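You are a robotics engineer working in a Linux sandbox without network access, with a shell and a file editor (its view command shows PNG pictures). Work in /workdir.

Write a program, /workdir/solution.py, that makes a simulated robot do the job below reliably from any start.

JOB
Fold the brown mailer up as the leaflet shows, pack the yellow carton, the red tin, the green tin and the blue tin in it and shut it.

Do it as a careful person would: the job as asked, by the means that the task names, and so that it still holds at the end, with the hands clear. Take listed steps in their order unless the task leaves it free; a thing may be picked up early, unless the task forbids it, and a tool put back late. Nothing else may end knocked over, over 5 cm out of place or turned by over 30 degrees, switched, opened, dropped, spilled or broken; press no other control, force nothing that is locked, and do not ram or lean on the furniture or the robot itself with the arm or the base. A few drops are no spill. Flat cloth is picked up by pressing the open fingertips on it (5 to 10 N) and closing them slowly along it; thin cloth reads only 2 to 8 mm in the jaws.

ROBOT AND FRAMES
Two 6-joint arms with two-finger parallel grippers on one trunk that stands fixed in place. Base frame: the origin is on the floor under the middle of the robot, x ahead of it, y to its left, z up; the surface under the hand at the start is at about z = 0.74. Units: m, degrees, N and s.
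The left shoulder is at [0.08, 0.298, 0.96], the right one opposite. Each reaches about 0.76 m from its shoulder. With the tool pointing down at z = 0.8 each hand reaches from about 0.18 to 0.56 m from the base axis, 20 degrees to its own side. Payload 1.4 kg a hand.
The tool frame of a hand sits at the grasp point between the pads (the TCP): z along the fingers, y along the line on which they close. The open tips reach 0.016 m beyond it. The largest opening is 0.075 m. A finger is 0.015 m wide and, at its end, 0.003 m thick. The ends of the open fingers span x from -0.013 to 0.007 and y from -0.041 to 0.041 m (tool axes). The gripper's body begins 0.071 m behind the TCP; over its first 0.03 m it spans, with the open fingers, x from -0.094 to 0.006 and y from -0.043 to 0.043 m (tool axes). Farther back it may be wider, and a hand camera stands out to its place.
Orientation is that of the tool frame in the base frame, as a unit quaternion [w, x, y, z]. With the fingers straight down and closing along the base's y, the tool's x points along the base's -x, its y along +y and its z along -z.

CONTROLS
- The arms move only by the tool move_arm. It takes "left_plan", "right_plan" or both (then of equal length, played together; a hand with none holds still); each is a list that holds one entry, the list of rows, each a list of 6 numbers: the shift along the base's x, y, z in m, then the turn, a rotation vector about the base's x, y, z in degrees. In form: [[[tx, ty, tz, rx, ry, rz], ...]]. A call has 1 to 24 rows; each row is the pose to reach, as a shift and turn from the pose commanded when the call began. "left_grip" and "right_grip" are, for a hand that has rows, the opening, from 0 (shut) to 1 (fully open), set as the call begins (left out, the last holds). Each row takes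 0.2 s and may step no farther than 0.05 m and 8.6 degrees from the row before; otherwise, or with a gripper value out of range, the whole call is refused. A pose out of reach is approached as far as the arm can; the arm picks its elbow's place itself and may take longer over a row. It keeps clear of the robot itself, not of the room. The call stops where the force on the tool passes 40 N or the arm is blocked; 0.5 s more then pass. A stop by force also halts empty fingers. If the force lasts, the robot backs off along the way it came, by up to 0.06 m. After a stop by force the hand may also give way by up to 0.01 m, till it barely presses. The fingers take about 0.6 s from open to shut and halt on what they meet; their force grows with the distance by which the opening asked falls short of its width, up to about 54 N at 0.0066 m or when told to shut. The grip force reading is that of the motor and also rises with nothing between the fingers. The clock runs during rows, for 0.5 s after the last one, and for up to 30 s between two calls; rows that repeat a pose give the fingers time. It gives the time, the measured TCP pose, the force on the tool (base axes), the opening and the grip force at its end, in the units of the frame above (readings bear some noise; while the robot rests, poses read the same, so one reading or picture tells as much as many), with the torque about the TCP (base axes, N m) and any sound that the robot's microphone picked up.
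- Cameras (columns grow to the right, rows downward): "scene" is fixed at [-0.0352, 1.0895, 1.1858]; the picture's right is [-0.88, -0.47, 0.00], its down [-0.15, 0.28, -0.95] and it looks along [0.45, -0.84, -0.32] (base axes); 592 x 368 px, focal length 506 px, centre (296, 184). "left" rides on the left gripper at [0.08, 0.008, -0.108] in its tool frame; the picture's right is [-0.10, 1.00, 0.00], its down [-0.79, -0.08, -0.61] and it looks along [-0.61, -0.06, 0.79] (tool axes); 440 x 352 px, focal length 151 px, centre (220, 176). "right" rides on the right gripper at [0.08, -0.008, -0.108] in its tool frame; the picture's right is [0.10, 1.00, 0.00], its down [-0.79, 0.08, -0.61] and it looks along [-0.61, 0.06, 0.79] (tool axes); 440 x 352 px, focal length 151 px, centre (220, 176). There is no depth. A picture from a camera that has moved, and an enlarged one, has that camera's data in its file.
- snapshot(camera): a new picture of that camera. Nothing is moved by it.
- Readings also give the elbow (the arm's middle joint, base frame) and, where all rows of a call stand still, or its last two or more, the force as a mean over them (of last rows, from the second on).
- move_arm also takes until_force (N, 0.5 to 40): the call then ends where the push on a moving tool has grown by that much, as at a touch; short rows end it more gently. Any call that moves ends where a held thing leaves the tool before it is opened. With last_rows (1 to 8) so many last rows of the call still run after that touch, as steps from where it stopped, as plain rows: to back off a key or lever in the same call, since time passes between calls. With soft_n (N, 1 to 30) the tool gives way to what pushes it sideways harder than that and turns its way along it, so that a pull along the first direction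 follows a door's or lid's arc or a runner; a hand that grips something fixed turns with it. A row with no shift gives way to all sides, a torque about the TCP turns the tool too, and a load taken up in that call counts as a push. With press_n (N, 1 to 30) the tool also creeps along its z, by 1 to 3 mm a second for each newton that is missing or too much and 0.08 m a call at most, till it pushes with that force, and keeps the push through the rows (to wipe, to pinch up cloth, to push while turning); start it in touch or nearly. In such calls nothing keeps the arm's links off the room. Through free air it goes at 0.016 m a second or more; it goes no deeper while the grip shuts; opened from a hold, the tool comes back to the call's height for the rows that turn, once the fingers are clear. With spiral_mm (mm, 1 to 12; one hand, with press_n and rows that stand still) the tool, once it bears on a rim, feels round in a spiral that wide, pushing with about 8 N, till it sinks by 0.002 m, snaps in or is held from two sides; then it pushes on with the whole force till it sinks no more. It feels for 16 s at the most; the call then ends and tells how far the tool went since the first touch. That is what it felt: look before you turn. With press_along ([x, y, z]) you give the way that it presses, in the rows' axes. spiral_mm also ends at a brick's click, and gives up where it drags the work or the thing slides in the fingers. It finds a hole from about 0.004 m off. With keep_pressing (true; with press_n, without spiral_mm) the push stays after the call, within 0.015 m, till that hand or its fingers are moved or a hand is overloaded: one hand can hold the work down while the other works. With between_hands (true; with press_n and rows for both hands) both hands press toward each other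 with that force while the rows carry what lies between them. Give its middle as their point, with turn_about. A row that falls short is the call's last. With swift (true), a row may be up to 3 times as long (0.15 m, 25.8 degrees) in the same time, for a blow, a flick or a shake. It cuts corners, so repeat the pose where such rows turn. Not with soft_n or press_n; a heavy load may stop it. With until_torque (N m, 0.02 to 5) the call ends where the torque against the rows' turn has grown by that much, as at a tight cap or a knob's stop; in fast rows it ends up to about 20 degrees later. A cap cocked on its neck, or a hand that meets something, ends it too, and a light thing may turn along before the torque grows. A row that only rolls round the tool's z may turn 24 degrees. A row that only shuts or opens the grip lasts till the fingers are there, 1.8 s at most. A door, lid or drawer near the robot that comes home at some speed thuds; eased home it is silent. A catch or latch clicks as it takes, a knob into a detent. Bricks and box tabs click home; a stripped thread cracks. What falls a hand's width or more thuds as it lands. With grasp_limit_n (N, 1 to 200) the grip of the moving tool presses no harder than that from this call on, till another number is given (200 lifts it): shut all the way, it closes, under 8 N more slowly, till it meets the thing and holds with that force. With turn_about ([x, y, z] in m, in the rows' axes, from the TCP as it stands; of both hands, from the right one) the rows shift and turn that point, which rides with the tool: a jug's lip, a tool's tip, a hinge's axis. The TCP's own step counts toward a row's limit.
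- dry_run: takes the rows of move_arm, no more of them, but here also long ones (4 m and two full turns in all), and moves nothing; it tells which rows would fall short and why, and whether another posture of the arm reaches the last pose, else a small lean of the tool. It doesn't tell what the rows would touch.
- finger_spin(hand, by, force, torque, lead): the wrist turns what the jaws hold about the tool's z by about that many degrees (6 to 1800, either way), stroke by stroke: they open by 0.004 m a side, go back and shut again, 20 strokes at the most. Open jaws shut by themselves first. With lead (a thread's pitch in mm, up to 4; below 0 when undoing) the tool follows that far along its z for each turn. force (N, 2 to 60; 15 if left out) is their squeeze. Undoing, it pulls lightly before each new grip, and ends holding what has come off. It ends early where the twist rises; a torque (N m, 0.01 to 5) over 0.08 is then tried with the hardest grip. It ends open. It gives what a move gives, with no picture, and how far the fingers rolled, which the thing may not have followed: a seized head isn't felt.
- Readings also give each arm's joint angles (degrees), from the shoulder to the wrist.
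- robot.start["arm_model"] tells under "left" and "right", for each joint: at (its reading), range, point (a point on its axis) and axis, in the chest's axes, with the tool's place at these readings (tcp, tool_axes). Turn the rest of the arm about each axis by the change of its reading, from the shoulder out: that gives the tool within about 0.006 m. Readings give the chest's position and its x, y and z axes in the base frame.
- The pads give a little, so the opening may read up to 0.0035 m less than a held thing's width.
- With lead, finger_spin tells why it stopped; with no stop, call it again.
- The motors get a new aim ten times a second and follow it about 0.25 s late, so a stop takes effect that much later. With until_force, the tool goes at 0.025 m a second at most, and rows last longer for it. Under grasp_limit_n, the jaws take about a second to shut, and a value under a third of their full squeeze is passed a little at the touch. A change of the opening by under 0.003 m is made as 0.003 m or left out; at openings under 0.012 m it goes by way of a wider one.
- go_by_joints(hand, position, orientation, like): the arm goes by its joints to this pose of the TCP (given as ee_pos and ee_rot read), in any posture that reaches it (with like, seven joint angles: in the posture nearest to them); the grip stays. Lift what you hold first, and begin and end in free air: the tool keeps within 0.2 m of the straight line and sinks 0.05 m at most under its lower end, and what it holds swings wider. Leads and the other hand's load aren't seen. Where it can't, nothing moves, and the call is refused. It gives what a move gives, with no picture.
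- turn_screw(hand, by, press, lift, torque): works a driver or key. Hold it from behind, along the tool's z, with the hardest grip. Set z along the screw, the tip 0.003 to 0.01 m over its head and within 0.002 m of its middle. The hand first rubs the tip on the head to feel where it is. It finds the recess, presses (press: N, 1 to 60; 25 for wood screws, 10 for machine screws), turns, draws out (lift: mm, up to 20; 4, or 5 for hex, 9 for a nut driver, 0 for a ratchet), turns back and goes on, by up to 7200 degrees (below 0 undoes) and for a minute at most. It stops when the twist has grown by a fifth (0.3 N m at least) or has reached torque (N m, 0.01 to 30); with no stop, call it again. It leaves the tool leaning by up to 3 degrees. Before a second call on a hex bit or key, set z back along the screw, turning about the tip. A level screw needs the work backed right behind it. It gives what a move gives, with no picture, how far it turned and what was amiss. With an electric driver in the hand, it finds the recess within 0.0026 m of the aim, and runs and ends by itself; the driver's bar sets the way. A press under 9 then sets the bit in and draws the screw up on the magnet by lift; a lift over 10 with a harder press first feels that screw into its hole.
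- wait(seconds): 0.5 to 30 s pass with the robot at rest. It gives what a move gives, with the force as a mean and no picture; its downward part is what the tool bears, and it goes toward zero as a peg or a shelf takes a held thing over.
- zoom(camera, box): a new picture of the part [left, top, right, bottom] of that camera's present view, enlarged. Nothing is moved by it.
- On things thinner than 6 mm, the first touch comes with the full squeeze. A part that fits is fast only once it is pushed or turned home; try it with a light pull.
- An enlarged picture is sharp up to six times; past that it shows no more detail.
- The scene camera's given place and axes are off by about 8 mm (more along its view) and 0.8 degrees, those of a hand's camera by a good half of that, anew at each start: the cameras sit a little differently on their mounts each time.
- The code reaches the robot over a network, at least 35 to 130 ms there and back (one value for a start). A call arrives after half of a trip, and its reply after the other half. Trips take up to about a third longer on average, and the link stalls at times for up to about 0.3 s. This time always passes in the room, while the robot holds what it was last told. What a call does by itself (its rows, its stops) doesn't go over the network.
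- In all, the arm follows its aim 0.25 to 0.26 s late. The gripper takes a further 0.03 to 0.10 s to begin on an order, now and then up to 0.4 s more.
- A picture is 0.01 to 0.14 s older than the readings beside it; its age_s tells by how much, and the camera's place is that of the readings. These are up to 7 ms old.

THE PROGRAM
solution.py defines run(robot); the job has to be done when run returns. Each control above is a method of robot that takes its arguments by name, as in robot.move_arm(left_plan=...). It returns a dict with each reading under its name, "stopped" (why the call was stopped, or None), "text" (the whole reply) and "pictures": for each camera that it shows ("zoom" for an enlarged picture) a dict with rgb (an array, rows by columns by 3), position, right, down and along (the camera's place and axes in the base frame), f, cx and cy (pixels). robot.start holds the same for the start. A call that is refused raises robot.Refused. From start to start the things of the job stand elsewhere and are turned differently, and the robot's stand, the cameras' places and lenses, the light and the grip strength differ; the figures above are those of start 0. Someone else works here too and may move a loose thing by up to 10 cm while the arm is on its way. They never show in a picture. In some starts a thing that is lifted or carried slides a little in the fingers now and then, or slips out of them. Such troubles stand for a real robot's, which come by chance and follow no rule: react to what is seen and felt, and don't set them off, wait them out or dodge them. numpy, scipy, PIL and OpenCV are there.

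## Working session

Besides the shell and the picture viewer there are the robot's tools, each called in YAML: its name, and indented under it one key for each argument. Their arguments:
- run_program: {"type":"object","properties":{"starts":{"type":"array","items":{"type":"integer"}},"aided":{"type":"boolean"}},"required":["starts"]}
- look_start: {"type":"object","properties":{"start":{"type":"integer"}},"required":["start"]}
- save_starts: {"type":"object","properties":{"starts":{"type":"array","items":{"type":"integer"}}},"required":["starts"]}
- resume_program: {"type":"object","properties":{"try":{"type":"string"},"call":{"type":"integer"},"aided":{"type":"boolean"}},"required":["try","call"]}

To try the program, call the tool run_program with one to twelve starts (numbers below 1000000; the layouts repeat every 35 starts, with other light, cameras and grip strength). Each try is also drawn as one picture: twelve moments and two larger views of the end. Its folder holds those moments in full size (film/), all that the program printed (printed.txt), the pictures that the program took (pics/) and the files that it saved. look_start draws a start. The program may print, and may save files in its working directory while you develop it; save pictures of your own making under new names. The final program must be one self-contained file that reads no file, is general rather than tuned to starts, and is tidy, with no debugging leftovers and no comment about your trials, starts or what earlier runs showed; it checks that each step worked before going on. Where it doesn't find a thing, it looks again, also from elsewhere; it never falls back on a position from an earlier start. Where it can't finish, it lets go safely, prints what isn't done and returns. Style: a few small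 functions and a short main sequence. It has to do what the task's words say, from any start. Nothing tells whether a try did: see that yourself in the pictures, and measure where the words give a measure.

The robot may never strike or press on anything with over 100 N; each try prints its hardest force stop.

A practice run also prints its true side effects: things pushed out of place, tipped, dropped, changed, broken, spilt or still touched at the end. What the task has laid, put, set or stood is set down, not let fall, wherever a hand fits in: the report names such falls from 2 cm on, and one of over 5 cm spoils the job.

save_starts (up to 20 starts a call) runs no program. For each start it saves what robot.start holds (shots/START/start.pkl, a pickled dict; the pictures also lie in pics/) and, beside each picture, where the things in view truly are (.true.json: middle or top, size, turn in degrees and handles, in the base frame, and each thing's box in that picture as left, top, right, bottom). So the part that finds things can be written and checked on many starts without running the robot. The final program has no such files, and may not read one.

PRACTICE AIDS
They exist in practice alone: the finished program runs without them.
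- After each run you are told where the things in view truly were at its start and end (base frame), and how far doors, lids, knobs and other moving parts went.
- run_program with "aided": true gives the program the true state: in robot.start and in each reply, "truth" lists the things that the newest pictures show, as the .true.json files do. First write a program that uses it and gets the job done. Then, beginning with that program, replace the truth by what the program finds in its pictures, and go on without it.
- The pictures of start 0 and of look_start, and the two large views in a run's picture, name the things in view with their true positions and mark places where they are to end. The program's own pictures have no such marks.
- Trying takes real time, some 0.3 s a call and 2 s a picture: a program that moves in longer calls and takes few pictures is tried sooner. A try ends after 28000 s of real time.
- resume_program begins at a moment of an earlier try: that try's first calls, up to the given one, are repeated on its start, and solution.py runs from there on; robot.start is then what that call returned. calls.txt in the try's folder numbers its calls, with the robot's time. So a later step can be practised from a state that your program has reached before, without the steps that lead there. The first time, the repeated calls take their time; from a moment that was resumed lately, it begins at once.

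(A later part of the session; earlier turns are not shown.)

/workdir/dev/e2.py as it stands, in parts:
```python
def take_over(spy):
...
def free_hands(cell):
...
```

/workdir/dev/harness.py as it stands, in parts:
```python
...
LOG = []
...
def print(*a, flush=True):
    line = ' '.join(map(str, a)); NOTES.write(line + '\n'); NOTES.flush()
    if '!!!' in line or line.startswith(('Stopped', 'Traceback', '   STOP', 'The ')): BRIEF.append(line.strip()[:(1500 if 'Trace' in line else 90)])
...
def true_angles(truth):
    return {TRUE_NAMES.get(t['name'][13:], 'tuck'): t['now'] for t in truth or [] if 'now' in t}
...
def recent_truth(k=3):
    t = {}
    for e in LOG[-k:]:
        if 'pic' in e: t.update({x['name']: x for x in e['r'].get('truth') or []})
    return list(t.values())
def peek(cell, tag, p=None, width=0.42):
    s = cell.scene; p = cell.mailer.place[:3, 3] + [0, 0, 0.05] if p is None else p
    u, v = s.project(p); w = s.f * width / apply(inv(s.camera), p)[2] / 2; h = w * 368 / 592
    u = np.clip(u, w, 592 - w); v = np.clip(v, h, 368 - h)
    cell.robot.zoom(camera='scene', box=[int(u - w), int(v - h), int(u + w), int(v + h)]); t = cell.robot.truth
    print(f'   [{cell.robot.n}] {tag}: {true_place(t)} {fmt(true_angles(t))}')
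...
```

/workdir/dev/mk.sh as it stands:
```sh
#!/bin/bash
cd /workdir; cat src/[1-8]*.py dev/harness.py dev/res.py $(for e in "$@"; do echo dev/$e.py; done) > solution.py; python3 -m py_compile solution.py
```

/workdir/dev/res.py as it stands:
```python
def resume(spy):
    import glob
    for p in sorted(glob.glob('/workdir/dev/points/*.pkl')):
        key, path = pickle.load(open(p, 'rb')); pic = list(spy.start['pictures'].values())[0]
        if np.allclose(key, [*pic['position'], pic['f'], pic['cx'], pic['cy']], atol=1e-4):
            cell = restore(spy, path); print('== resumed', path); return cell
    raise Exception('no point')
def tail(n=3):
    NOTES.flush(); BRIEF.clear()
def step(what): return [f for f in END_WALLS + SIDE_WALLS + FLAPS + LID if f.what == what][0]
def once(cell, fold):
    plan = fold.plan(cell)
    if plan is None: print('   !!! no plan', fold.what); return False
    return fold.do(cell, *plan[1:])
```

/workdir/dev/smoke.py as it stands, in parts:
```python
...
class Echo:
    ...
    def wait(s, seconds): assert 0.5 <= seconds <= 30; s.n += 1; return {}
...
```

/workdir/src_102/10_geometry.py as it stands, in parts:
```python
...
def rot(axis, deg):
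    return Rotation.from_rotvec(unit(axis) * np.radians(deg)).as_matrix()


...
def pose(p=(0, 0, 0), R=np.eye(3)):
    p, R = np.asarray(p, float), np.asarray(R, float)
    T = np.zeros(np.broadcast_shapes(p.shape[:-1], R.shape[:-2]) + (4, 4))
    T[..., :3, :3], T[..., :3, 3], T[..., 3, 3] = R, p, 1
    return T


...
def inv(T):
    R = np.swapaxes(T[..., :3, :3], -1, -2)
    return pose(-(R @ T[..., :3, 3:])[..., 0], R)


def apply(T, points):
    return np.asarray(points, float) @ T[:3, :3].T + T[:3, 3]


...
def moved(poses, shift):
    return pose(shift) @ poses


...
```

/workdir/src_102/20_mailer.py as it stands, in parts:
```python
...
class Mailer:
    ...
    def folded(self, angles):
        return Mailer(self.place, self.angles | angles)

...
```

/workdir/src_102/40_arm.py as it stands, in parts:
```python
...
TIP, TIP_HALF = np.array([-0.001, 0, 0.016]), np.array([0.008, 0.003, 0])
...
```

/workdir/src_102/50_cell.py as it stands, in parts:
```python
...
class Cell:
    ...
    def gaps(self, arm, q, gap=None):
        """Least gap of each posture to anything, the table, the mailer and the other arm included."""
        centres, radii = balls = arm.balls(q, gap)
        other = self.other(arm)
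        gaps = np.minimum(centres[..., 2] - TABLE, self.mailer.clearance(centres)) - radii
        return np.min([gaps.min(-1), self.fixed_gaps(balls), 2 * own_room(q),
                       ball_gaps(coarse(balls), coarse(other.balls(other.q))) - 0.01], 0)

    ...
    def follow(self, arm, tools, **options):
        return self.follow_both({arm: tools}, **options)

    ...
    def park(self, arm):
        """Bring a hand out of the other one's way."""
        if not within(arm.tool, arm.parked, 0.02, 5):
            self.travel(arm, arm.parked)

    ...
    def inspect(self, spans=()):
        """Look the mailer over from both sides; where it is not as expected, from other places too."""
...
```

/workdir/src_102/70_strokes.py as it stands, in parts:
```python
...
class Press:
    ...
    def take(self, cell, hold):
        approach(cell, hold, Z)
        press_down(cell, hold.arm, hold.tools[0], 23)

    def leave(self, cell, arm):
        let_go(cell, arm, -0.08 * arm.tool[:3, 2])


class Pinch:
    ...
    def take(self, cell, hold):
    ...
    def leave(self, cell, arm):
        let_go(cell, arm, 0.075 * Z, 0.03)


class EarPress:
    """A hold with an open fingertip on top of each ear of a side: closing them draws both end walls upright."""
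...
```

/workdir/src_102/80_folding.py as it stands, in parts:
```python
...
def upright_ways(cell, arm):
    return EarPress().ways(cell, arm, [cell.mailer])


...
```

```bash
cd /workdir; cat runs/104_start28/notes.txt | cut -c1-200; cat runs/104_start28/trace.txt | awk '$1>808' | cut -c1-150; ls runs/104_start28/pics | grep png | sort -n | tr '\n' ' '
```

```text
left gap 8.4 F [ 3.4 -2.4  6.7] grip 40.0
right gap 45.0 F [-2.1 -3.4 27.2] grip 0.1
   [788] at resume: [399. -99.   1. 741.   0.] LFE=90 LO=90 LI=112 LT=68 LBE=90 RFE=90 front=83 RBE=88 back=86
left LFE=90 LO=90 LI=112 LT=68 LBE=90 RFE=90 front=83 RBE=88 back=86 tip [-24.7 100.4  10.3] z [ 24.5   0.4 -96.9] x [-96.9   0.5 -24.5]
right LFE=90 LO=90 LI=112 LT=68 LBE=90 RFE=90 front=83 RBE=88 back=86 tip [ -8.  -33.2  -0.6] z [ 28.7  50.1 -81.7] x [-43.1 -69.4 -57.7]
   [793] left off: [399. -99.   1. 741.   0.] LI=64 LFE=89 RFE=90 LT=45 front=83 RBE=88 LO=53 back=86 LBE=90
   [795] right off: [ 376. -115.    0.  741.    0.] LI=63 RFE=84 LT=44 LFE=89 LO=51 RBE=88 LBE=90 front=79
   [804] inspect<free_hands [ 373.  -120.7   -1. ] err [-3.  -5.7 -1. ] n680 s0.004 LO=51 LT=33(44) LI=73(63) RBE=84(88)
== 804 roll over the left side left -1/5  (real 646, waited 12)
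   [810] approach<take [ 372.2 -120.5   -1.1] err [-3.8 -5.5 -1.1] n276 s0.002 RBE=84(88)
   [820] peek roll_side: [ 377. -115.    0.  741.    0.] LI=63 LT=44 LFE=89 LO=54 RFE=84 front=79 RBE=88 LBE=90 back=84
   [822] peek roll_side: [ 377. -115.    0.  741.    0.] LT=44 LI=63 LFE=89 LO=75 RFE=84 LBE=90 front=79 RBE=88 back=84
   [824] peek roll_side: [ 377. -115.    0.  741.    0.] LT=44 LI=63 LFE=90 LO=89 RFE=84 LBE=90 front=79 RBE=88 back=84
   [826] peek roll_side: [ 377. -115.    0.  741.    0.] LI=67 LFE=92 LT=46 LO=88 LBE=90 RFE=84 front=79 RBE=88 back=84
   [828] peek roll_side: [ 377. -115.    0.  741.    0.] LFE=92 LI=74 LT=52 LO=90 LBE=90 RFE=84 front=79 RBE=88 back=84
   [830] peek roll_side: [ 377. -115.    0.  741.    0.] LFE=93 LI=87 LO=90 LT=52 LBE=91 RFE=84 front=80 RBE=88 back=84
   [832] peek roll_side: [ 377. -115.    0.  741.    0.] LFE=91 LI=99 LO=90 LT=50 LBE=91 RFE=84 front=80 RBE=88 back=84
   [834] peek roll_side: [ 377. -115.    0.  741.    0.] LFE=89 LI=108 LO=89 LT=51 LBE=90 RFE=84 front=80 RBE=88 back=84
   [836] peek squeeze_side gap 11.5: [ 377. -115.    0.  741.    0.] LFE=90 LO=90 LI=120 LT=58 LBE=90 RFE=84 front=82 RBE=88 back=84
   [838] peek squeeze_side gap 8.4: [ 377. -115.    0.  741.    0.] LFE=90 LO=90 LI=121 LT=59 LBE=90 RFE=84 front=82 RBE=88 back=84
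   [840] peek squeeze_side gap 9.0: [ 377. -115.    0.  741.    0.] LFE=90 LO=90 LI=119 LT=60 LBE=90 RFE=84 front=83 RBE=88 back=84
   [842] peek squeeze_side gap 9.0: [ 377. -115.    0.  741.    0.] LFE=90 LO=90 LI=118 LT=62 LBE=90 RFE=84 front=83 RBE=88 back=84
   [845] after roll_side: [ 377. -115.    0.  741.    0.] LI=69 LFE=87 LT=44 RFE=84 front=83 RBE=88 LO=52 back=84 LBE=90
   [854] after roll_side: [ 377. -115.    0.  741.    0.] LI=70 LFE=92 RFE=84 front=83 LT=44 RBE=88 back=84 LO=52 LBE=91
   [865] after roll_side: [ 377. -115.    0.  741.    0.] LI=70 LFE=92 RFE=84 front=83 LT=44 RBE=88 LO=52 back=84 LBE=91
   [871] inspect<do [ 372.3 -120.4   -1.1] err [-2.7 -5.4 -1.1] n701 s0.004 front=80 back=85 LFE=85 LBE=90(91) LW=-1(0) LO=54(51) LT=80(44) LI=84(70) RBE=82(88) RW=-2(-2)
   !!! NOT DONE roll over the left side 871
== end 871 real 698 waited 62 cpu 7
811 r n4 tip[  0.3 -30.4  16.3] miss[ 0.3 -0.4  0.8] F[0.2 0.6 2.7] gap 45.0 lead[0. 0. 0. 0. 0. 0.] approach<take<do
812 r n4 tip[ -3.3 -31.1   5.6] miss[-3.3 -1.  -0.8] F[-3.1 -2.1  7.8] gap 45.0 lead[0. 0. 0. 0. 0. 0.] press_down<take<do
813 r n2 tip[ -3.8 -31.    5.6] miss[-3.7 -0.9 -1.9] F[1.9 0.  3.7] gap 45.0 lead[0. 0. 0. 0. 0. 0.] press_down<take<do
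814 r n2 tip[ -4.2 -31.9   4. ] miss[-4.1 -1.7 -1.4] F[-2.6 -2.  16.7] gap 45.0 lead[0. 0. 0. 0. 0. 0.] press_down<take<do
815 r n2 tip[ -6.5 -32.8   2.7] miss[-6.3 -2.5 -2.7] F[-1.2 -0.9 19.5] gap 45.0 lead[0. 0. 0. 0. 0. 0.] press_down<take<do
816 l n18 tip[-23.1 181.2 107.9] miss[ 1.5  0.9 -0.1] F[-2.4  1.   0.2] gap 74.7 lead[0. 0. 0. 0. 0. 0.] travel<approach<roll_side
817 l n4 tip[-22.1 167.1  91.9] miss[-1.   0.3  0.7] F[0.2 1.  1.9] gap 74.7 lead[0. 0. 0. 0. 0. 0.] approach<roll_side<do
818 l n2 tip[-20.8 166.8  91.7] miss[ 0.2 -0.   0.4] F[0.1 1.3 2.3] gap 74.7 lead[ 0.   0.   0.2 -0.7  0.3  0.3] settle<approach<roll_side
819 l n8 tip[-21.7 111.3  66.3] miss[-1.5  0.9  0.8] F[-2.9  3.3  2.2] gap 68.8 lead[ 0.   0.   0.2 -0.7  0.3  0.3] shove<roll_side<do
821 l n3 tip[-19.7  92.6  63.3] miss[ 1.3  2.2 -1.2] F[-3.2  5.   1.9] gap 59.8 lead[ 0.   0.3 -0.3 -0.1  0.1 -0. ] shove<roll_side<do
823 l n2 tip[-20.2  78.6  59.9] miss[ 1.  -0.5  0.6] F[-3.9  5.1  1.1] gap 60.1 lead[ 0.3  0.1  0.  -0.7  0.   0.6] shove<roll_side<do
825 l n2 tip[-21.5  79.8  45.1] miss[ 0.7  0.5 -1.2] F[ 1.5 -0.7  0. ] gap 56.1 lead[-0.   0.3 -0.2 -0.2 -0.7  0.5] shove<roll_side<do
827 l n2 tip[-22.3  81.8  37.8] miss[0.6 0.3 0.8] F[-3.4  4.8  2.2] gap 47.7 lead[ 0.2 -0.   0.1 -0.3 -0.5  0.3] shove<roll_side<do
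829 l n2 tip[-22.8  83.3  29. ] miss[ 0.7 -0.4  1.9] F[-2.6  6.5  3.5] gap 41.8 lead[ 0.3  0.2 -0.2 -0.  -0.3  0.4] shove<roll_side<do
831 l n2 tip[-23.   85.9  20.2] miss[ 1.1 -0.5  1.5] F[-2.2  5.3  7. ] gap 36.9 lead[ 0.1  0.2  0.4 -0.8 -0.7  0.7] shove<roll_side<do
833 l n2 tip[-23.1  89.9  15.4] miss[ 1.7 -0.5  3.4] F[-2.2  5.4  7.4] gap 28.8 lead[ 0.2  0.3 -0.1  0.1 -0.1  0.4] shove<roll_side<do
835 l n4 tip[-23.6  98.3  11.4] miss[1.4 5.6 2.8] F[-1.7  6.6 13. ] gap 11.5 lead[ 0.1  0.3  0.2 -0.3 -0.2  0.2] squeeze_side<roll_side<do
837 l n6 tip[-22.8 100.   10.9] miss[2.  0.1 2.4] F[ 2.4 -2.5 11.2] gap 8.4 lead[ 0.1  0.3  0.2 -0.3 -0.2  0.2] squeeze_side<roll_side<do
839 l n5 tip[-24.2 100.3   8.2] miss[ 0.7  0.4 -0.4] F[ 1.2 -1.5  4.3] gap 9.0 lead[ 0.1  0.3  0.2 -0.3 -0.2  0.2] squeeze_side<roll_side<do
841 l n5 tip[-24.5 101.4   4.4] miss[ 0.3  1.6 -0.2] F[-0.7  0.4 15.2] gap 9.0 lead[ 0.1  0.3  0.2 -0.3 -0.2  0.2] squeeze_side<roll_side<do
843 l n4 tip[-24.7 105.6   4.2] miss[-0.1  3.9 -0.2] F[ 1.4 -3.1  1.5] gap 29.8 lead[0. 0. 0. 0. 0. 0.] let_go<roll_side<do
844 l n7 tip[-26.5 101.   82.5] miss[-2.  -0.3 -1.9] F[ 1.2 -1.9 -1.9] gap 30.1 lead[0. 0. 0. 0. 0. 0.] let_go<roll_side<do
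846 l n5 tip[-25.5  98.5  85.9] miss[-0.6  0.6  0.9] F[-3.4  4.2 -0.3] gap 0.0 lead[0. 0. 0. 0. 0. 0.] roll_side<do<do
847 l n3 tip[-25.2  99.   76.7] miss[-0.1  1.   2.8] F[ 0.1 -0.4  1.1] gap 0.0 lead[0. 0. 0. 0. 0. 0.] roll_side<do<do
848 l n2 tip[-25.4  98.4  73.3] miss[-0.4  0.3 -0.7] F[-3.3  3.4  1.3] gap 0.0 lead[ 0.1  0.4 -0.  -0.4 -0.1 -0.2] settle<roll_side<do
849 l n3 tip[-25.4  97.7  70. ] miss[-0.5 -0.2  1.1] F[-2.2  3.   6.2] gap 0.0 lead[ 0.1  0.4 -0.  -0.4 -0.1 -0.2] press_down<roll_side<do
850 l n2 tip[-25.7  95.2  69.2] miss[-0.7 -2.6 -0.7] F[ 2.3 -1.9 10.2] gap 0.0 lead[ 0.1  0.4 -0.  -0.4 -0.1 -0.2] press_down<roll_side<do
851 l n2 tip[-25.1  93.6  67.9] miss[-0.1 -4.1 -1.3] F[ 2.  -2.6 16.8] gap 0.0 lead[ 0.1  0.4 -0.  -0.4 -0.1 -0.2] press_down<roll_side<do
852 l n2 tip[-25.9  92.5  66.4] miss[-0.9 -5.1 -2.9] F[-1.   1.6 21.1] gap 0.0 lead[ 0.1  0.4 -0.  -0.4 -0.1 -0.2] press_down<roll_side<do
853 l n3 tip[-27.8  93.6  86.7] miss[-1.9  1.2 -1.2] F[ 0.  -0.1 -3. ] gap 0.0 lead[0. 0. 0. 0. 0. 0.] let_go<roll_side<do
855 l n5 tip[-25.4  94.4  85.9] miss[-0.4 -0.4  1. ] F[-2.9  3.6  0.3] gap 0.0 lead[0. 0. 0. 0. 0. 0.] roll_side<do<do
856 l n3 tip[-26.3  95.4  76. ] miss[-1.2  0.5  2.1] F[ 0.  -0.5  2.3] gap 0.0 lead[0. 0. 0. 0. 0. 0.] roll_side<do<do
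857 l n2 tip[-26.   95.6  73. ] miss[-1.   0.6 -1. ] F[-1.1  1.3  1.8] gap 0.0 lead[ 0.1  0.3 -0.  -0.4  0.4  0.2] settle<roll_side<do
858 l n2 tip[-22.9  94.1  73.7] miss[ 2.  -1.  -0.3] F[-4.1  4.6 -0.3] gap 0.0 lead[ 0.1  0.5 -0.5 -0.1  0.5  0.2] settle<roll_side<do
859 l n2 tip[-24.8  95.2  71.5] miss[ 0.1  0.1 -2.4] F[ 0.9 -0.2 -1.7] gap 0.0 lead[ 0.1  0.1  0.1 -0.2  0.2  0.1] settle<roll_side<do
860 l n3 tip[-24.9  94.3  69.8] miss[ 0.  -0.6  0.9] F[ 3.  -3.5  6.7] gap 0.0 lead[ 0.1  0.1  0.1 -0.2  0.2  0.1] press_down<roll_side<do
861 l n2 tip[-25.   94.   69.4] miss[-0.1 -0.9 -0.5] F[-2.3  3.1  7.8] gap 0.0 lead[ 0.1  0.1  0.1 -0.2  0.2  0.1] press_down<roll_side<do
862 l n2 tip[-24.8  93.2  68. ] miss[ 0.1 -1.7 -1.4] F[-2.   1.8 14.8] gap 0.0 lead[ 0.1  0.1  0.1 -0.2  0.2  0.1] press_down<roll_side<do
863 l n2 tip[-25.6  91.8  66. ] miss[-0.6 -2.9 -3.4] F[ 0.4 -0.3 22.4] gap 0.0 lead[ 0.1  0.1  0.1 -0.2  0.2  0.1] press_down<roll_side<do
864 l n3 tip[-26.3  92.2  85.4] miss[-0.7  0.4 -2.6] F[ 3.  -1.8 -1.8] gap 0.0 lead[0. 0. 0. 0. 0. 0.] let_go<roll_side<do
866 r n7 tip[-28.9 -72.6  67.4] miss[-0.3  0.  -0.7] F[ 4.3  2.2 -2.1] gap 45.0 lead[0. 0. 0. 0. 0. 0.] let_go<leave<do
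867 l n19 tip[ 53.8 224.6 201.7] miss[-0.4 -0.2 -1.9] F[-5.1  0.  -0.6] gap 0.0 lead[0. 0. 0. 0. 0. 0.] travel<look_at<inspect
868 r n15 tip[   5.6 -239.8  182.3] miss[0.8 0.4 0.3] F[-3.5  1.2 -0.3] gap 45.0 lead[0. 0. 0. 0. 0. 0.] travel<look_at<inspect
791_zoom.png 792_left.png 793_right.png 796_zoom.png 798_zoom.png 805_left.png 806_right.png 807_zoom.png 811_left.png 812_right.png 813_zoom.png 823_zoom.png 825_zoom.png 827_zoom.png 830_zoom.png 832_zoom.png 834_zoom.png 836_zoom.png 838_zoom.png 840_zoom.png 842_zoom.png 844_zoom.png 846_zoom.png 849_zoom.png 858_zoom.png 869_zoom.png 873_left.png 874_right.png 875_zoom.png 
```

```bash
cd /workdir; cat > dev/e3.py <<'E'
def experiment(spy):
    cell = take_over(spy)
    free_hands(cell)
    fold = step('roll over the left side'); fold.hold = EarPress()
    for _ in range(2):
        if once(cell, fold): break
E
dev/mk.sh pk e2 e3; grep -n "EarPress" src_old/*.py dev/e*.py | head
```

```text
dev/e3.py:4:    fold = step('roll over the left side'); fold.hold = EarPress()
```

resume_program:
  try: "102_start28"
  call: 729
  aided: true

```text
start 28: the program ran to its end; ended at 1616 s after 166 calls; force stops 0; side effects: none; picture: runs/105_start28/film.png
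truly, at the start (base frame, m): brown mailer middle [0.32, -0.071, 0.741], turned -62.0 degrees; yellow carton middle [0.304, -0.309, 0.751], turned -6.0 degrees; brown mailer inside top [0.324, -0.069, 0.743], turned -62.0 degrees; red tin middle [0.292, 0.203, 0.75], turned -132.0 degrees; green tin middle [0.288, 0.309, 0.75], turned 45.0 degrees; blue tin middle [0.324, -0.457, 0.75], turned 167.0 degrees; brown mailer left outer wall middle [0.256, 0.049, 0.741], turned to 0.0 degrees (shut 90.0, open 0.0); brown mailer left wall top middle [0.239, 0.08, 0.741], turned to 0.0 degrees (shut 90.0, open 0.0); brown mailer left inner wall middle [0.222, 0.111, 0.741], turned to 0.0 degrees (shut 90.0, open 0.0); brown mailer left back ear middle [0.343, 0.088, 0.741], turned to 0.0 degrees (shut 90.0, open 0.0); brown mailer left front ear middle [0.175, -0.003, 0.741], turned to -0.0 degrees (shut 90.0, open 0.0); brown mailer right front ear middle [0.297, -0.229, 0.741], turned to -0.0 degrees (shut 90.0, open 0.0); brown mailer back wall middle [0.405, -0.025, 0.741], turned to -0.0 degrees (shut 90.0, open 0.0); brown mailer front wall middle [0.236, -0.117, 0.741], turned to 0.0 degrees (shut 90.0, open 0.0); brown mailer right outer wall middle [0.385, -0.191, 0.741], turned to 0.0 degrees (shut 90.0, open 0.0); brown mailer right wall top middle [0.402, -0.222, 0.741], turned to 0.0 degrees (shut 90.0, open 0.0)
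truly, at the end (base frame, m): brown mailer middle [0.371, -0.121, 0.741], turned -91.0 degrees; yellow carton middle [0.349, -0.554, 0.751], turned 1.0 degrees; brown mailer inside top [0.375, -0.121, 0.743], turned -91.0 degrees; red tin middle [0.375, 0.364, 0.75], turned -160.0 degrees; green tin middle [0.288, 0.309, 0.75], turned 45.0 degrees; blue tin middle [0.324, -0.457, 0.75], turned 167.0 degrees; brown mailer left lid wing middle [0.439, -0.006, 0.87], turned to 5.4 degrees (shut 90.0, open 0.0); brown mailer right lid wing middle [0.438, -0.239, 0.87], turned to -1.5 degrees (shut 90.0, open 0.0); brown mailer left wall top middle [0.373, -0.019, 0.808], turned to 61.0 degrees (shut 90.0, open 0.0); brown mailer left outer wall middle [0.373, -0.017, 0.774], turned to 88.6 degrees (shut 90.0, open 0.0); brown mailer right inner wall middle [0.368, -0.327, 0.75], turned to 15.6 degrees (shut 90.0, open 0.0); brown mailer left inner wall middle [0.372, -0.046, 0.788], turned to 73.6 degrees (shut 90.0, open 0.0); brown mailer right back ear middle [0.404, -0.221, 0.772], turned to 90.5 degrees (shut 90.0, open 0.0); brown mailer tuck flap middle [0.447, -0.122, 0.96], turned to 0.1 degrees (shut 90.0, open 0.0); brown mailer right wall top middle [0.368, -0.293, 0.742], turned to 0.0 degrees (shut 90.0, open 0.0); brown mailer right front ear middle [0.335, -0.223, 0.772], turned to 85.6 degrees (shut 90.0, open 0.0)
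truly, parts that move: brown mailer left outer wall turns from 90 (shut) to 0 (open) degrees: 0 at the start, 0 to 90.5 on the way, 88.6 at the end; brown mailer left wall top turns from 90 (shut) to 0 (open) degrees: 0 at the start, 0 to 75.7 on the way, 61 at the end; brown mailer left inner wall turns from 90 (shut) to 0 (open) degrees: 0 at the start, 0 to 128.1 on the way, 73.6 at the end; brown mailer left back ear turns from 90 (shut) to 0 (open) degrees: 0 at the start, 0 to 97 on the way, 90.6 at the end; brown mailer left front ear turns from 90 (shut) to 0 (open) degrees: -0 at the start, -0 to 90.2 on the way, 90 at the end; brown mailer right front ear turns from 90 (shut) to 0 (open) degrees: -0 at the start, -0 to 90.2 on the way, 85.6 at the end; brown mailer back wall turns from 90 (shut) to 0 (open) degrees: -0 at the start, -0 to 92.1 on the way, 91.2 at the end; brown mailer front wall turns from 90 (shut) to 0 (open) degrees: 0 at the start, 0 to 92.1 on the way, 91.2 at the end
!!! NOT DONE roll over the left side 876
STOP 902 stopped in row 2 (left hand): the held thing left the tool; the commanded pose is
STOP 912 stopped in row 5 (left hand): the held thing left the tool; the commanded pose is
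!!! NOT DONE roll over the left side 952
end 952 real 137 cpu 8
```

```bash
cd /workdir; sed -n '8,$p' runs/105_start28/notes.txt | cut -c1-170
```

```text
   [804] inspect<free_hands [ 373.9 -120.4   -1.1] err [-3.1 -5.4 -1.1] n687 s0.004 LO=51 LT=31(44) LI=75(63) RBE=84(88)
== 804 roll over the left side left -1/8  (real 15, waited 13)
   [810] approach<take [ 373.7 -120.9   -1.1] err [-3.3 -5.9 -1.1] n291 s0.004 RBE=84(88)
   [824] peek roll_side: [ 376. -116.   -1.  741.    0.] LI=63 LT=44 RFE=82 LFE=89 LO=53 RBE=88 LBE=90 RW=-2
   [826] peek roll_side: [ 376. -116.   -1.  741.    0.] LT=44 LI=63 LFE=89 LO=77 RFE=82 RBE=88 LBE=90 RW=-2
   [828] peek roll_side: [ 376. -116.   -1.  741.    0.] LT=44 LI=63 LFE=89 LO=84 RFE=82 RBE=88 LBE=90 RW=-2
   [830] peek roll_side: [ 375. -116.   -1.  741.    0.] LI=70 LT=44 LFE=90 LO=87 RFE=83 RBE=88 LBE=89 front=92
   [832] peek roll_side: [ 375. -117.   -1.  741.    0.] LFE=90 LI=78 LT=48 LO=89 RFE=85 RBE=88 LBE=89 front=92
   [834] peek roll_side: [ 375. -117.   -1.  741.    0.] LFE=90 LI=85 LO=89 LT=55 RFE=86 RBE=88 LBE=90 front=91
   [836] peek roll_side: [ 375. -118.   -1.  741.    0.] LFE=90 LI=91 LO=89 LT=60 RFE=86 RBE=88 LBE=90 front=91
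   [838] peek roll_side: [ 375. -118.   -1.  741.    0.] LFE=90 LI=98 LO=89 LT=64 RFE=87 RBE=88 LBE=90 front=91
   [840] peek squeeze_side gap 8.7: [ 375. -119.   -1.  742.    0.] LFE=90 LO=90 LI=112 LT=68 RFE=89 RBE=88 LBE=90 RW=-2
   [842] peek squeeze_side gap 8.4: [ 375. -119.   -1.  741.    0.] LFE=90 LO=90 LI=113 LT=67 RFE=89 RBE=88 LBE=90 RW=-2
   [844] peek squeeze_side gap 8.7: [ 374. -119.   -1.  741.    0.] LFE=90 LO=90 LI=112 LT=68 RFE=89 RBE=88 LBE=90 RW=-2
   [846] peek squeeze_side gap 12.7: [ 374. -119.   -1.  741.    0.] LFE=90 LO=90 LI=112 RFE=89 LT=68 RBE=88 LBE=90 RW=-2
   [849] after roll_side: [ 374. -117.   -1.  741.    0.] LI=66 RFE=85 RBE=88 LFE=90 LT=44 LO=52 LBE=88 RW=-2
   [859] after roll_side: [ 374. -117.   -1.  741.    0.] LI=66 RFE=85 RBE=88 LFE=90 LT=44 LO=52 LBE=91
   [868] after roll_side: [ 374. -117.   -1.  741.    0.] LI=66 RFE=85 RBE=88 LFE=90 LT=44 LO=51 LBE=91
   [876] inspect<do [ 371.1 -122.5   -1.8] err [-2.9 -5.5 -0.8] n822 s0.003 front=89 back=86 LFE=90 LBE=90 LW=-1(0) LO=53(51) LT=22(44) LI=88(66) RBE=82(88) RW=-2(-2)
   !!! NOT DONE roll over the left side 876
== 876 roll over the left side left -1/6  (real 76, waited 71)
   [882] approach<take [ 371.  -123.3   -1.8] err [-3.  -6.3 -0.8] n436 s0.004 RBE=82(88) RW=-5(-2)
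   [895] peek roll_side: [ 372. -116.   -1.  741.    0.] LI=66 LT=44 LFE=90 RBE=89 LO=54 RFE=86
   [897] peek roll_side: [ 372. -116.   -1.  741.    0.] LT=44 LI=66 LFE=90 LO=76 RBE=89 RFE=86
   [899] peek roll_side: [ 371. -117.   -1.  742.    0.] LI=66 LT=43 LFE=90 LO=78 RBE=89 RFE=86
   [901] peek roll_side: [ 371. -117.   -1.  742.    0.] LI=76 LT=43 LFE=90 LO=80 RBE=90 RFE=86 front=92
   STOP 902 stopped in row 2 (left hand): the held thing left the tool; the commanded pose is now the measured one shove<roll_side<do
   [905] peek roll_side: [ 372. -118.   -1.  741.    0.] LI=98 LFE=89 LO=83 LT=30 RBE=93 RFE=86 front=92
   [907] peek roll_side: [ 372. -118.   -1.  741.    0.] LI=114 LFE=89 LO=85 LT=18 RBE=93 RFE=86 front=92
   [909] peek roll_side: [ 372. -118.   -1.  741.    0.] LI=119 LFE=89 LO=86 LT=15 RBE=94 RFE=86 front=92
   [911] peek roll_side: [ 372. -118.   -1.  741.    0.] LI=128 LFE=90 LO=87 LT=8 RBE=94 RFE=86 front=92
   STOP 912 stopped in row 5 (left hand): the held thing left the tool; the commanded pose is now the measured one squeeze_side<roll_side<do
   [914] peek squeeze_side gap 9.0: [ 371. -121.   -1.  742.    0.] LFE=90 LO=90 RBE=96 LT=57 RFE=86 front=91 back=91
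   [916] peek squeeze_side gap 8.7: [ 371. -121.   -1.  741.    0.] LFE=90 LO=90 LT=58 RBE=95 RFE=86 front=91 back=91
   [918] peek squeeze_side gap 9.9: [ 371. -121.   -1.  742.    0.] LFE=90 LO=90 LT=58 RBE=95 RFE=86 front=91 back=91
   [920] peek squeeze_side gap 9.3: [ 371. -121.   -1.  741.    0.] LFE=90 LO=90 RBE=95 LT=60 RFE=86 front=91 back=91
   [923] after roll_side: [ 371. -121.   -1.  741.    0.] LT=44 RBE=95 LI=91 RFE=86 LFE=90 LO=90
   [933] after roll_side: [ 371. -121.   -1.  741.    0.] LT=37 RBE=94 RFE=86 LI=76 LFE=90 LO=90
   [944] after roll_side: [ 371. -121.   -1.  741.    0.] LT=62 RBE=94 RFE=86 LI=74 LFE=90 LO=89 LW=5
   [952] inspect<do [ 367.7 -128.    -2. ] err [-3.3 -7.  -1. ] n917 s0.004 front=90 back=91 LFE=90(90) LBE=90 LW=6(5) LO=86(89) LT=82(61) LI=90(74) RBE=83(90) RW=-1(-2)
   !!! NOT DONE roll over the left side 952
== end 952 real 137 waited 129 cpu 8
```

```bash
cd /workdir; cat > dev/e3.py <<'E'
def squeeze_side(cell, stroke):
    arm, tool = stroke.arm, stroke.tools[-1]
    foot = apply(tool, TIP + arm.side * stroke.gaps[-1] / 2 * Y)
    for lean in (0, 9, -2, 8, -2, 7, -2, 6):
        if arm.gap > 0.0115:
            R = tool[:3, :3] @ rot(X, arm.side * lean)
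            cell.follow(arm, [pose(foot - R @ (TIP + arm.side * (arm.gap / 2 - 0.002) * Y), R)], pace=0.004, grip=0, rest=3, grasp_limit_n=28)
    cell.follow(arm, [tool], grip=0, rest=5, grasp_limit_n=40)
    for n in (6, 10, 14):
        if cell.clicks >= 2: break
        arm.push = np.zeros(3)
        cell.follow(arm, [tool], grip=0.013, rest=3, grasp_limit_n=200)
        cell.follow(arm, [moved(tool, 0.012 * Z)], rest=1)
        cell.follow(arm, [moved(tool, 0.012 * Z)], grip=0, rest=6, grasp_limit_n=n)
        arm.push = -min(2 * n, 24) * Z
        cell.follow(arm, [moved(tool, 0 * Z)], pace=0.003, rest=2)
        print('      wipe', n, arm.force, apply(inv(cell.mailer.place), arm.tip) * 1000, LOG[-2]['r'].get('left_gripper_force'))
    return True
def experiment(spy):
    cell = take_over(spy)
    free_hands(cell)
    for waits in ([20], [30], [30, 30]):
        hold, = upright_ways(cell, cell.arms['right'])[:1]
        cell.park(cell.arms['left'])
        EarPress().take(cell, hold); peek(cell, 'held')
        for t in waits: cell.robot.wait(seconds=t)
        EarPress().leave(cell, hold.arm); peek(cell, f'after {waits}')
        cell.mailer = cell.mailer.folded({'front': 87, 'back': 87}); cell.inspect({'front': (75, 95), 'back': (75, 95)})
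        print('      ', {k: v for k, v in true_angles(recent_truth()).items() if k in ('front', 'back')})
    once(cell, step('roll over the left side'))
E
dev/mk.sh pk e2 e3
```

```text
(no output)
```

resume_program:
  try: "102_start28"
  call: 729
  aided: true

```text
start 28: the program ran to its end; ended at 1754 s after 186 calls; force stops 0; side effects: none; picture: runs/106_start28/film.png
truly, at the start (base frame, m): brown mailer middle [0.32, -0.071, 0.741], turned -62.0 degrees; yellow carton middle [0.304, -0.309, 0.751], turned -6.0 degrees; brown mailer inside top [0.324, -0.069, 0.743], turned -62.0 degrees; red tin middle [0.292, 0.203, 0.75], turned -132.0 degrees; green tin middle [0.288, 0.309, 0.75], turned 45.0 degrees; blue tin middle [0.324, -0.457, 0.75], turned 167.0 degrees; brown mailer left outer wall middle [0.256, 0.049, 0.741], turned to 0.0 degrees (shut 90.0, open 0.0); brown mailer left wall top middle [0.239, 0.08, 0.741], turned to 0.0 degrees (shut 90.0, open 0.0); brown mailer left inner wall middle [0.222, 0.111, 0.741], turned to 0.0 degrees (shut 90.0, open 0.0); brown mailer left back ear middle [0.343, 0.088, 0.741], turned to 0.0 degrees (shut 90.0, open 0.0); brown mailer left front ear middle [0.175, -0.003, 0.741], turned to -0.0 degrees (shut 90.0, open 0.0); brown mailer right front ear middle [0.297, -0.229, 0.741], turned to -0.0 degrees (shut 90.0, open 0.0); brown mailer back wall middle [0.405, -0.025, 0.741], turned to -0.0 degrees (shut 90.0, open 0.0); brown mailer front wall middle [0.236, -0.117, 0.741], turned to 0.0 degrees (shut 90.0, open 0.0); brown mailer right outer wall middle [0.385, -0.191, 0.741], turned to 0.0 degrees (shut 90.0, open 0.0); brown mailer right wall top middle [0.402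, -0.222, 0.741], turned to 0.0 degrees (shut 90.0, open 0.0)
truly, at the end (base frame, m): brown mailer middle [0.394, -0.101, 0.741], turned -109.0 degrees; yellow carton middle [0.349, -0.554, 0.751], turned 1.0 degrees; brown mailer inside top [0.397, -0.102, 0.743], turned -109.0 degrees; red tin middle [0.375, 0.364, 0.75], turned -160.0 degrees; green tin middle [0.288, 0.309, 0.75], turned 45.0 degrees; blue tin middle [0.324, -0.457, 0.75], turned 167.0 degrees; brown mailer right lid wing middle [0.428, -0.235, 0.87], turned to -1.5 degrees (shut 90.0, open 0.0); brown mailer left lid wing middle [0.502, -0.015, 0.87], turned to 0.0 degrees (shut 90.0, open 0.0); brown mailer left wall top middle [0.44, 0.036, 0.795], turned to 44.5 degrees (shut 90.0, open 0.0); brown mailer left inner wall middle [0.43, 0.007, 0.809], turned to 65.9 degrees (shut 90.0, open 0.0); brown mailer right inner wall middle [0.328, -0.296, 0.751], turned to 15.7 degrees (shut 90.0, open 0.0); brown mailer right back ear middle [0.396, -0.216, 0.775], turned to 73.7 degrees (shut 90.0, open 0.0); brown mailer tuck flap middle [0.474, -0.128, 0.959], turned to -1.3 degrees (shut 90.0, open 0.0); brown mailer right wall top middle [0.339, -0.264, 0.742], turned to 0.0 degrees (shut 90.0, open 0.0); brown mailer left outer wall middle [0.433, 0.016, 0.767], turned to 50.5 degrees (shut 90.0, open 0.0); brown mailer right front ear middle [0.325, -0.189, 0.774], turned to 78.7 degrees (shut 90.0, open 0.0)
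truly, parts that move: brown mailer left outer wall turns from 90 (shut) to 0 (open) degrees: 0 at the start, 0 to 90.3 on the way, 50.5 at the end; brown mailer left wall top turns from 90 (shut) to 0 (open) degrees: 0 at the start, 0 to 71 on the way, 44.5 at the end; brown mailer left inner wall turns from 90 (shut) to 0 (open) degrees: 0 at the start, 0 to 112.2 on the way, 65.9 at the end; brown mailer left back ear turns from 90 (shut) to 0 (open) degrees: 0 at the start, 0 to 94.1 on the way, 90.6 at the end; brown mailer left front ear turns from 90 (shut) to 0 (open) degrees: -0 at the start, -0 to 90 on the way, 89.9 at the end; brown mailer right front ear turns from 90 (shut) to 0 (open) degrees: -0 at the start, -0 to 90.2 on the way, 78.7 at the end; brown mailer back wall turns from 90 (shut) to 0 (open) degrees: -0 at the start, -0 to 92.1 on the way, 85.8 at the end; brown mailer front wall turns from 90 (shut) to 0 (open) degrees: 0 at the start, 0 to 92 on the way, 87.8 at the end
!!! NOT DONE roll over the left side 972
end 972 real 194 cpu 16
```

```bash
cd /workdir; sed -n '7,$p' runs/106_start28/notes.txt | sed 's/RFE=[0-9]* *//; s/RBE=[0-9]* *//; s/741\. *0\.//' | cut -c1-150
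```

```text
   [795] right off: [ 379. -111.   -5.  ] LI=63 LFE=89 LT=44 LO=44 LBE=90 front=77
   [804] inspect<free_hands [ 374.9 -116.2   -5.6] err [-4.1 -5.2 -0.6] n717 s0.005 LO=44 LT=34(44) LI=69(63) (82)
   [810] approach<take [ 375.2 -115.8   -5.6] err [-3.8 -4.8 -0.6] n421 s0.004 (88)
   [821] held: [ 377. -111.   -5.  ] RW=-2 RI=16 front=90 back=84 lid=-2
   [825] after [20]: [ 377. -111.   -5.  ] RW=-2 lid=-2 front=90 RI=16 back=84
   [831] inspect<experiment [ 373.6 -116.9   -6.4] err [-3.4 -5.9 -1.4] n739 s0.005 front=88 back=84 LT=32(44) LI=72(63) (79)
       {}
   [837] approach<take [ 373.7 -116.4   -6.4] err [-3.3 -5.4 -1.4] n441 s0.005 (79)
   [848] held: [ 383. -107.  -11.  742.    0.] RW=-2 RI=16 back=92 front=92 lid=-12 tuck=-2
   [852] after [30]: [ 385. -106.  -12.  ] lid=-2 RI=16 back=85 front=92
   [857] inspect<experiment [ 382.  -111.7  -13.3] err [-3.  -5.7 -1.3] n811 s0.003 front=90 back=85 LT=32(44) LI=72(63) (79)
       {}
   [863] approach<take [ 382.3 -111.2  -13.4] err [-2.7 -5.2 -1.4] n463 s0.003 (79)
   [872] held: [ 387. -103.  -15.  742.    0.] RI=16 back=92 lid=-12 front=92 tuck=-3
   [877] after [30, 30]: [ 392. -102.  -19.  ] lid=-2 RI=16 back=85 front=92
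   [883] inspect<experiment [ 389.3 -108.1  -19.7] err [-2.7 -6.1 -0.7] n834 s0.002 front=90 back=85 LT=30(44) LI=75(63)
       {}
== 883 roll over the left side left -3/4  (real 127, waited 115)
   [888] approach<take [ 389.2 -107.7  -19.8] err [-2.8 -5.7 -0.8] n380 s0.001 LI=77(63)
   [901] peek roll_side: [ 392. -102.  -19.  ] LI=63 LT=44 LFE=89 LO=53 front=90 LBE=89 back=85
   [903] peek roll_side: [ 392. -102.  -19.  ] LT=44 LI=63 LFE=89 LO=77 front=90 LBE=89 back=85
   [905] peek roll_side: [ 392. -102.  -19.  ] LT=44 LI=63 LFE=89 LO=86 LBE=89 front=90 back=85
   [907] peek roll_side: [ 392. -102.  -19.  ] LT=44 LI=64 LFE=90 LO=89 LBE=90 front=90 back=85
   [909] peek roll_side: [ 392. -102.  -19.  ] LFE=90 LI=75 LT=52 LO=90 LBE=90 front=90 back=85
   [911] peek roll_side: [ 392. -102.  -19.  ] LFE=90 LI=85 LO=87 LT=59 LBE=89 front=90 back=85
   [913] peek roll_side: [ 392. -102.  -19.  ] LFE=90 LI=90 LO=88 LT=62 LBE=89 front=90 back=85
   [915] peek roll_side: [ 392. -102.  -19.  ] LFE=90 LI=97 LO=89 LT=65 LBE=89 front=90 back=85
   [917] peek squeeze_side gap 8.7: [ 392. -102.  -19.  ] LFE=90 LO=90 LI=111 LT=69 LBE=90 front=90 back=85
   [919] peek squeeze_side gap 8.4: [ 392. -102.  -19.  ] LFE=90 LO=90 LI=111 LT=69 LBE=90 front=90 back=85
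   [921] peek squeeze_side gap 12.7: [ 392. -102.  -19.  ] LFE=90 LO=90 LI=108 LT=68 LBE=90 front=90 back=85
   [923] peek squeeze_side gap 12.7: [ 392. -102.  -19.  ] LFE=90 LO=90 LI=109 LT=67 LBE=90 front=90 back=85
   [925] peek squeeze_side gap 9.0: [ 392. -102.  -19.  ] LFE=90 LO=90 LI=111 LT=69 LBE=90 front=90 back=85
   [927] peek squeeze_side gap 8.7: [ 392. -102.  -19.  ] LFE=90 LO=90 LI=111 LT=69 LBE=90 front=90 back=85
      wipe 6 [-4.4  3.1 21.9] [-30.2 100.1  10.5] 32.7
   [929] peek squeeze_side gap 12.7: [ 393. -102.  -19.  ] LFE=90 LO=90 LI=108 LT=69 front=90 LBE=90 back=85
   [931] peek squeeze_side gap 12.7: [ 393. -102.  -19.  ] LFE=90 LO=90 LI=108 LT=68 front=90 LBE=90 back=85
   [933] peek squeeze_side gap 8.7: [ 393. -102.  -19.  ] LFE=90 LO=90 LI=110 LT=70 front=90 LBE=90 back=85
   [935] peek squeeze_side gap 8.7: [ 393. -102.  -19.  ] LFE=90 LO=90 LI=109 LT=71 front=90 LBE=90 back=85
      wipe 10 [-2.4  4.1 26.5] [-34.1 101.1   9.1] 27.6
   [937] peek squeeze_side gap 13.0: [ 393. -102.  -19.  ] LFE=90 LO=90 LI=108 LT=68 front=90 LBE=90 back=85
   [939] peek squeeze_side gap 13.0: [ 393. -102.  -19.  ] LFE=90 LO=90 LI=109 LT=67 front=90 LBE=90 back=85
   [941] peek squeeze_side gap 8.7: [ 393. -102.  -19.  ] LFE=90 LO=90 LI=111 LT=69 front=90 LBE=90 back=85
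   [943] peek squeeze_side gap 8.7: [ 393. -102.  -19.  ] LFE=90 LO=90 LI=109 LT=71 front=90 LBE=90 back=85
      wipe 14 [-2.5  2.2 26.4] [-37.  103.6   5.5] 25.0
   [946] after roll_side: [ 393. -102.  -19.  ] LI=66 LFE=89 LT=44 front=88 back=85 LO=51 LBE=89
   [955] after roll_side: [ 393. -101.  -19.  ] LI=66 LFE=90 front=88 LT=44 back=86 LO=52 LBE=91
   [966] after roll_side: [ 393. -101.  -19.  ] LI=66 LFE=90 front=88 LT=44 back=86 LO=50 LBE=91
   [972] inspect<do [ 390.9 -106.8  -19.6] err [-3.1 -5.8 -0.6] n886 s0.003 front=85 back=86 LFE=90 LBE=90 LW=-1(0) LO=53(50) LT=17(44) LI=92(66) RW=-
   !!! NOT DONE roll over the left side 972
== end 972 real 194 waited 179 cpu 16
```

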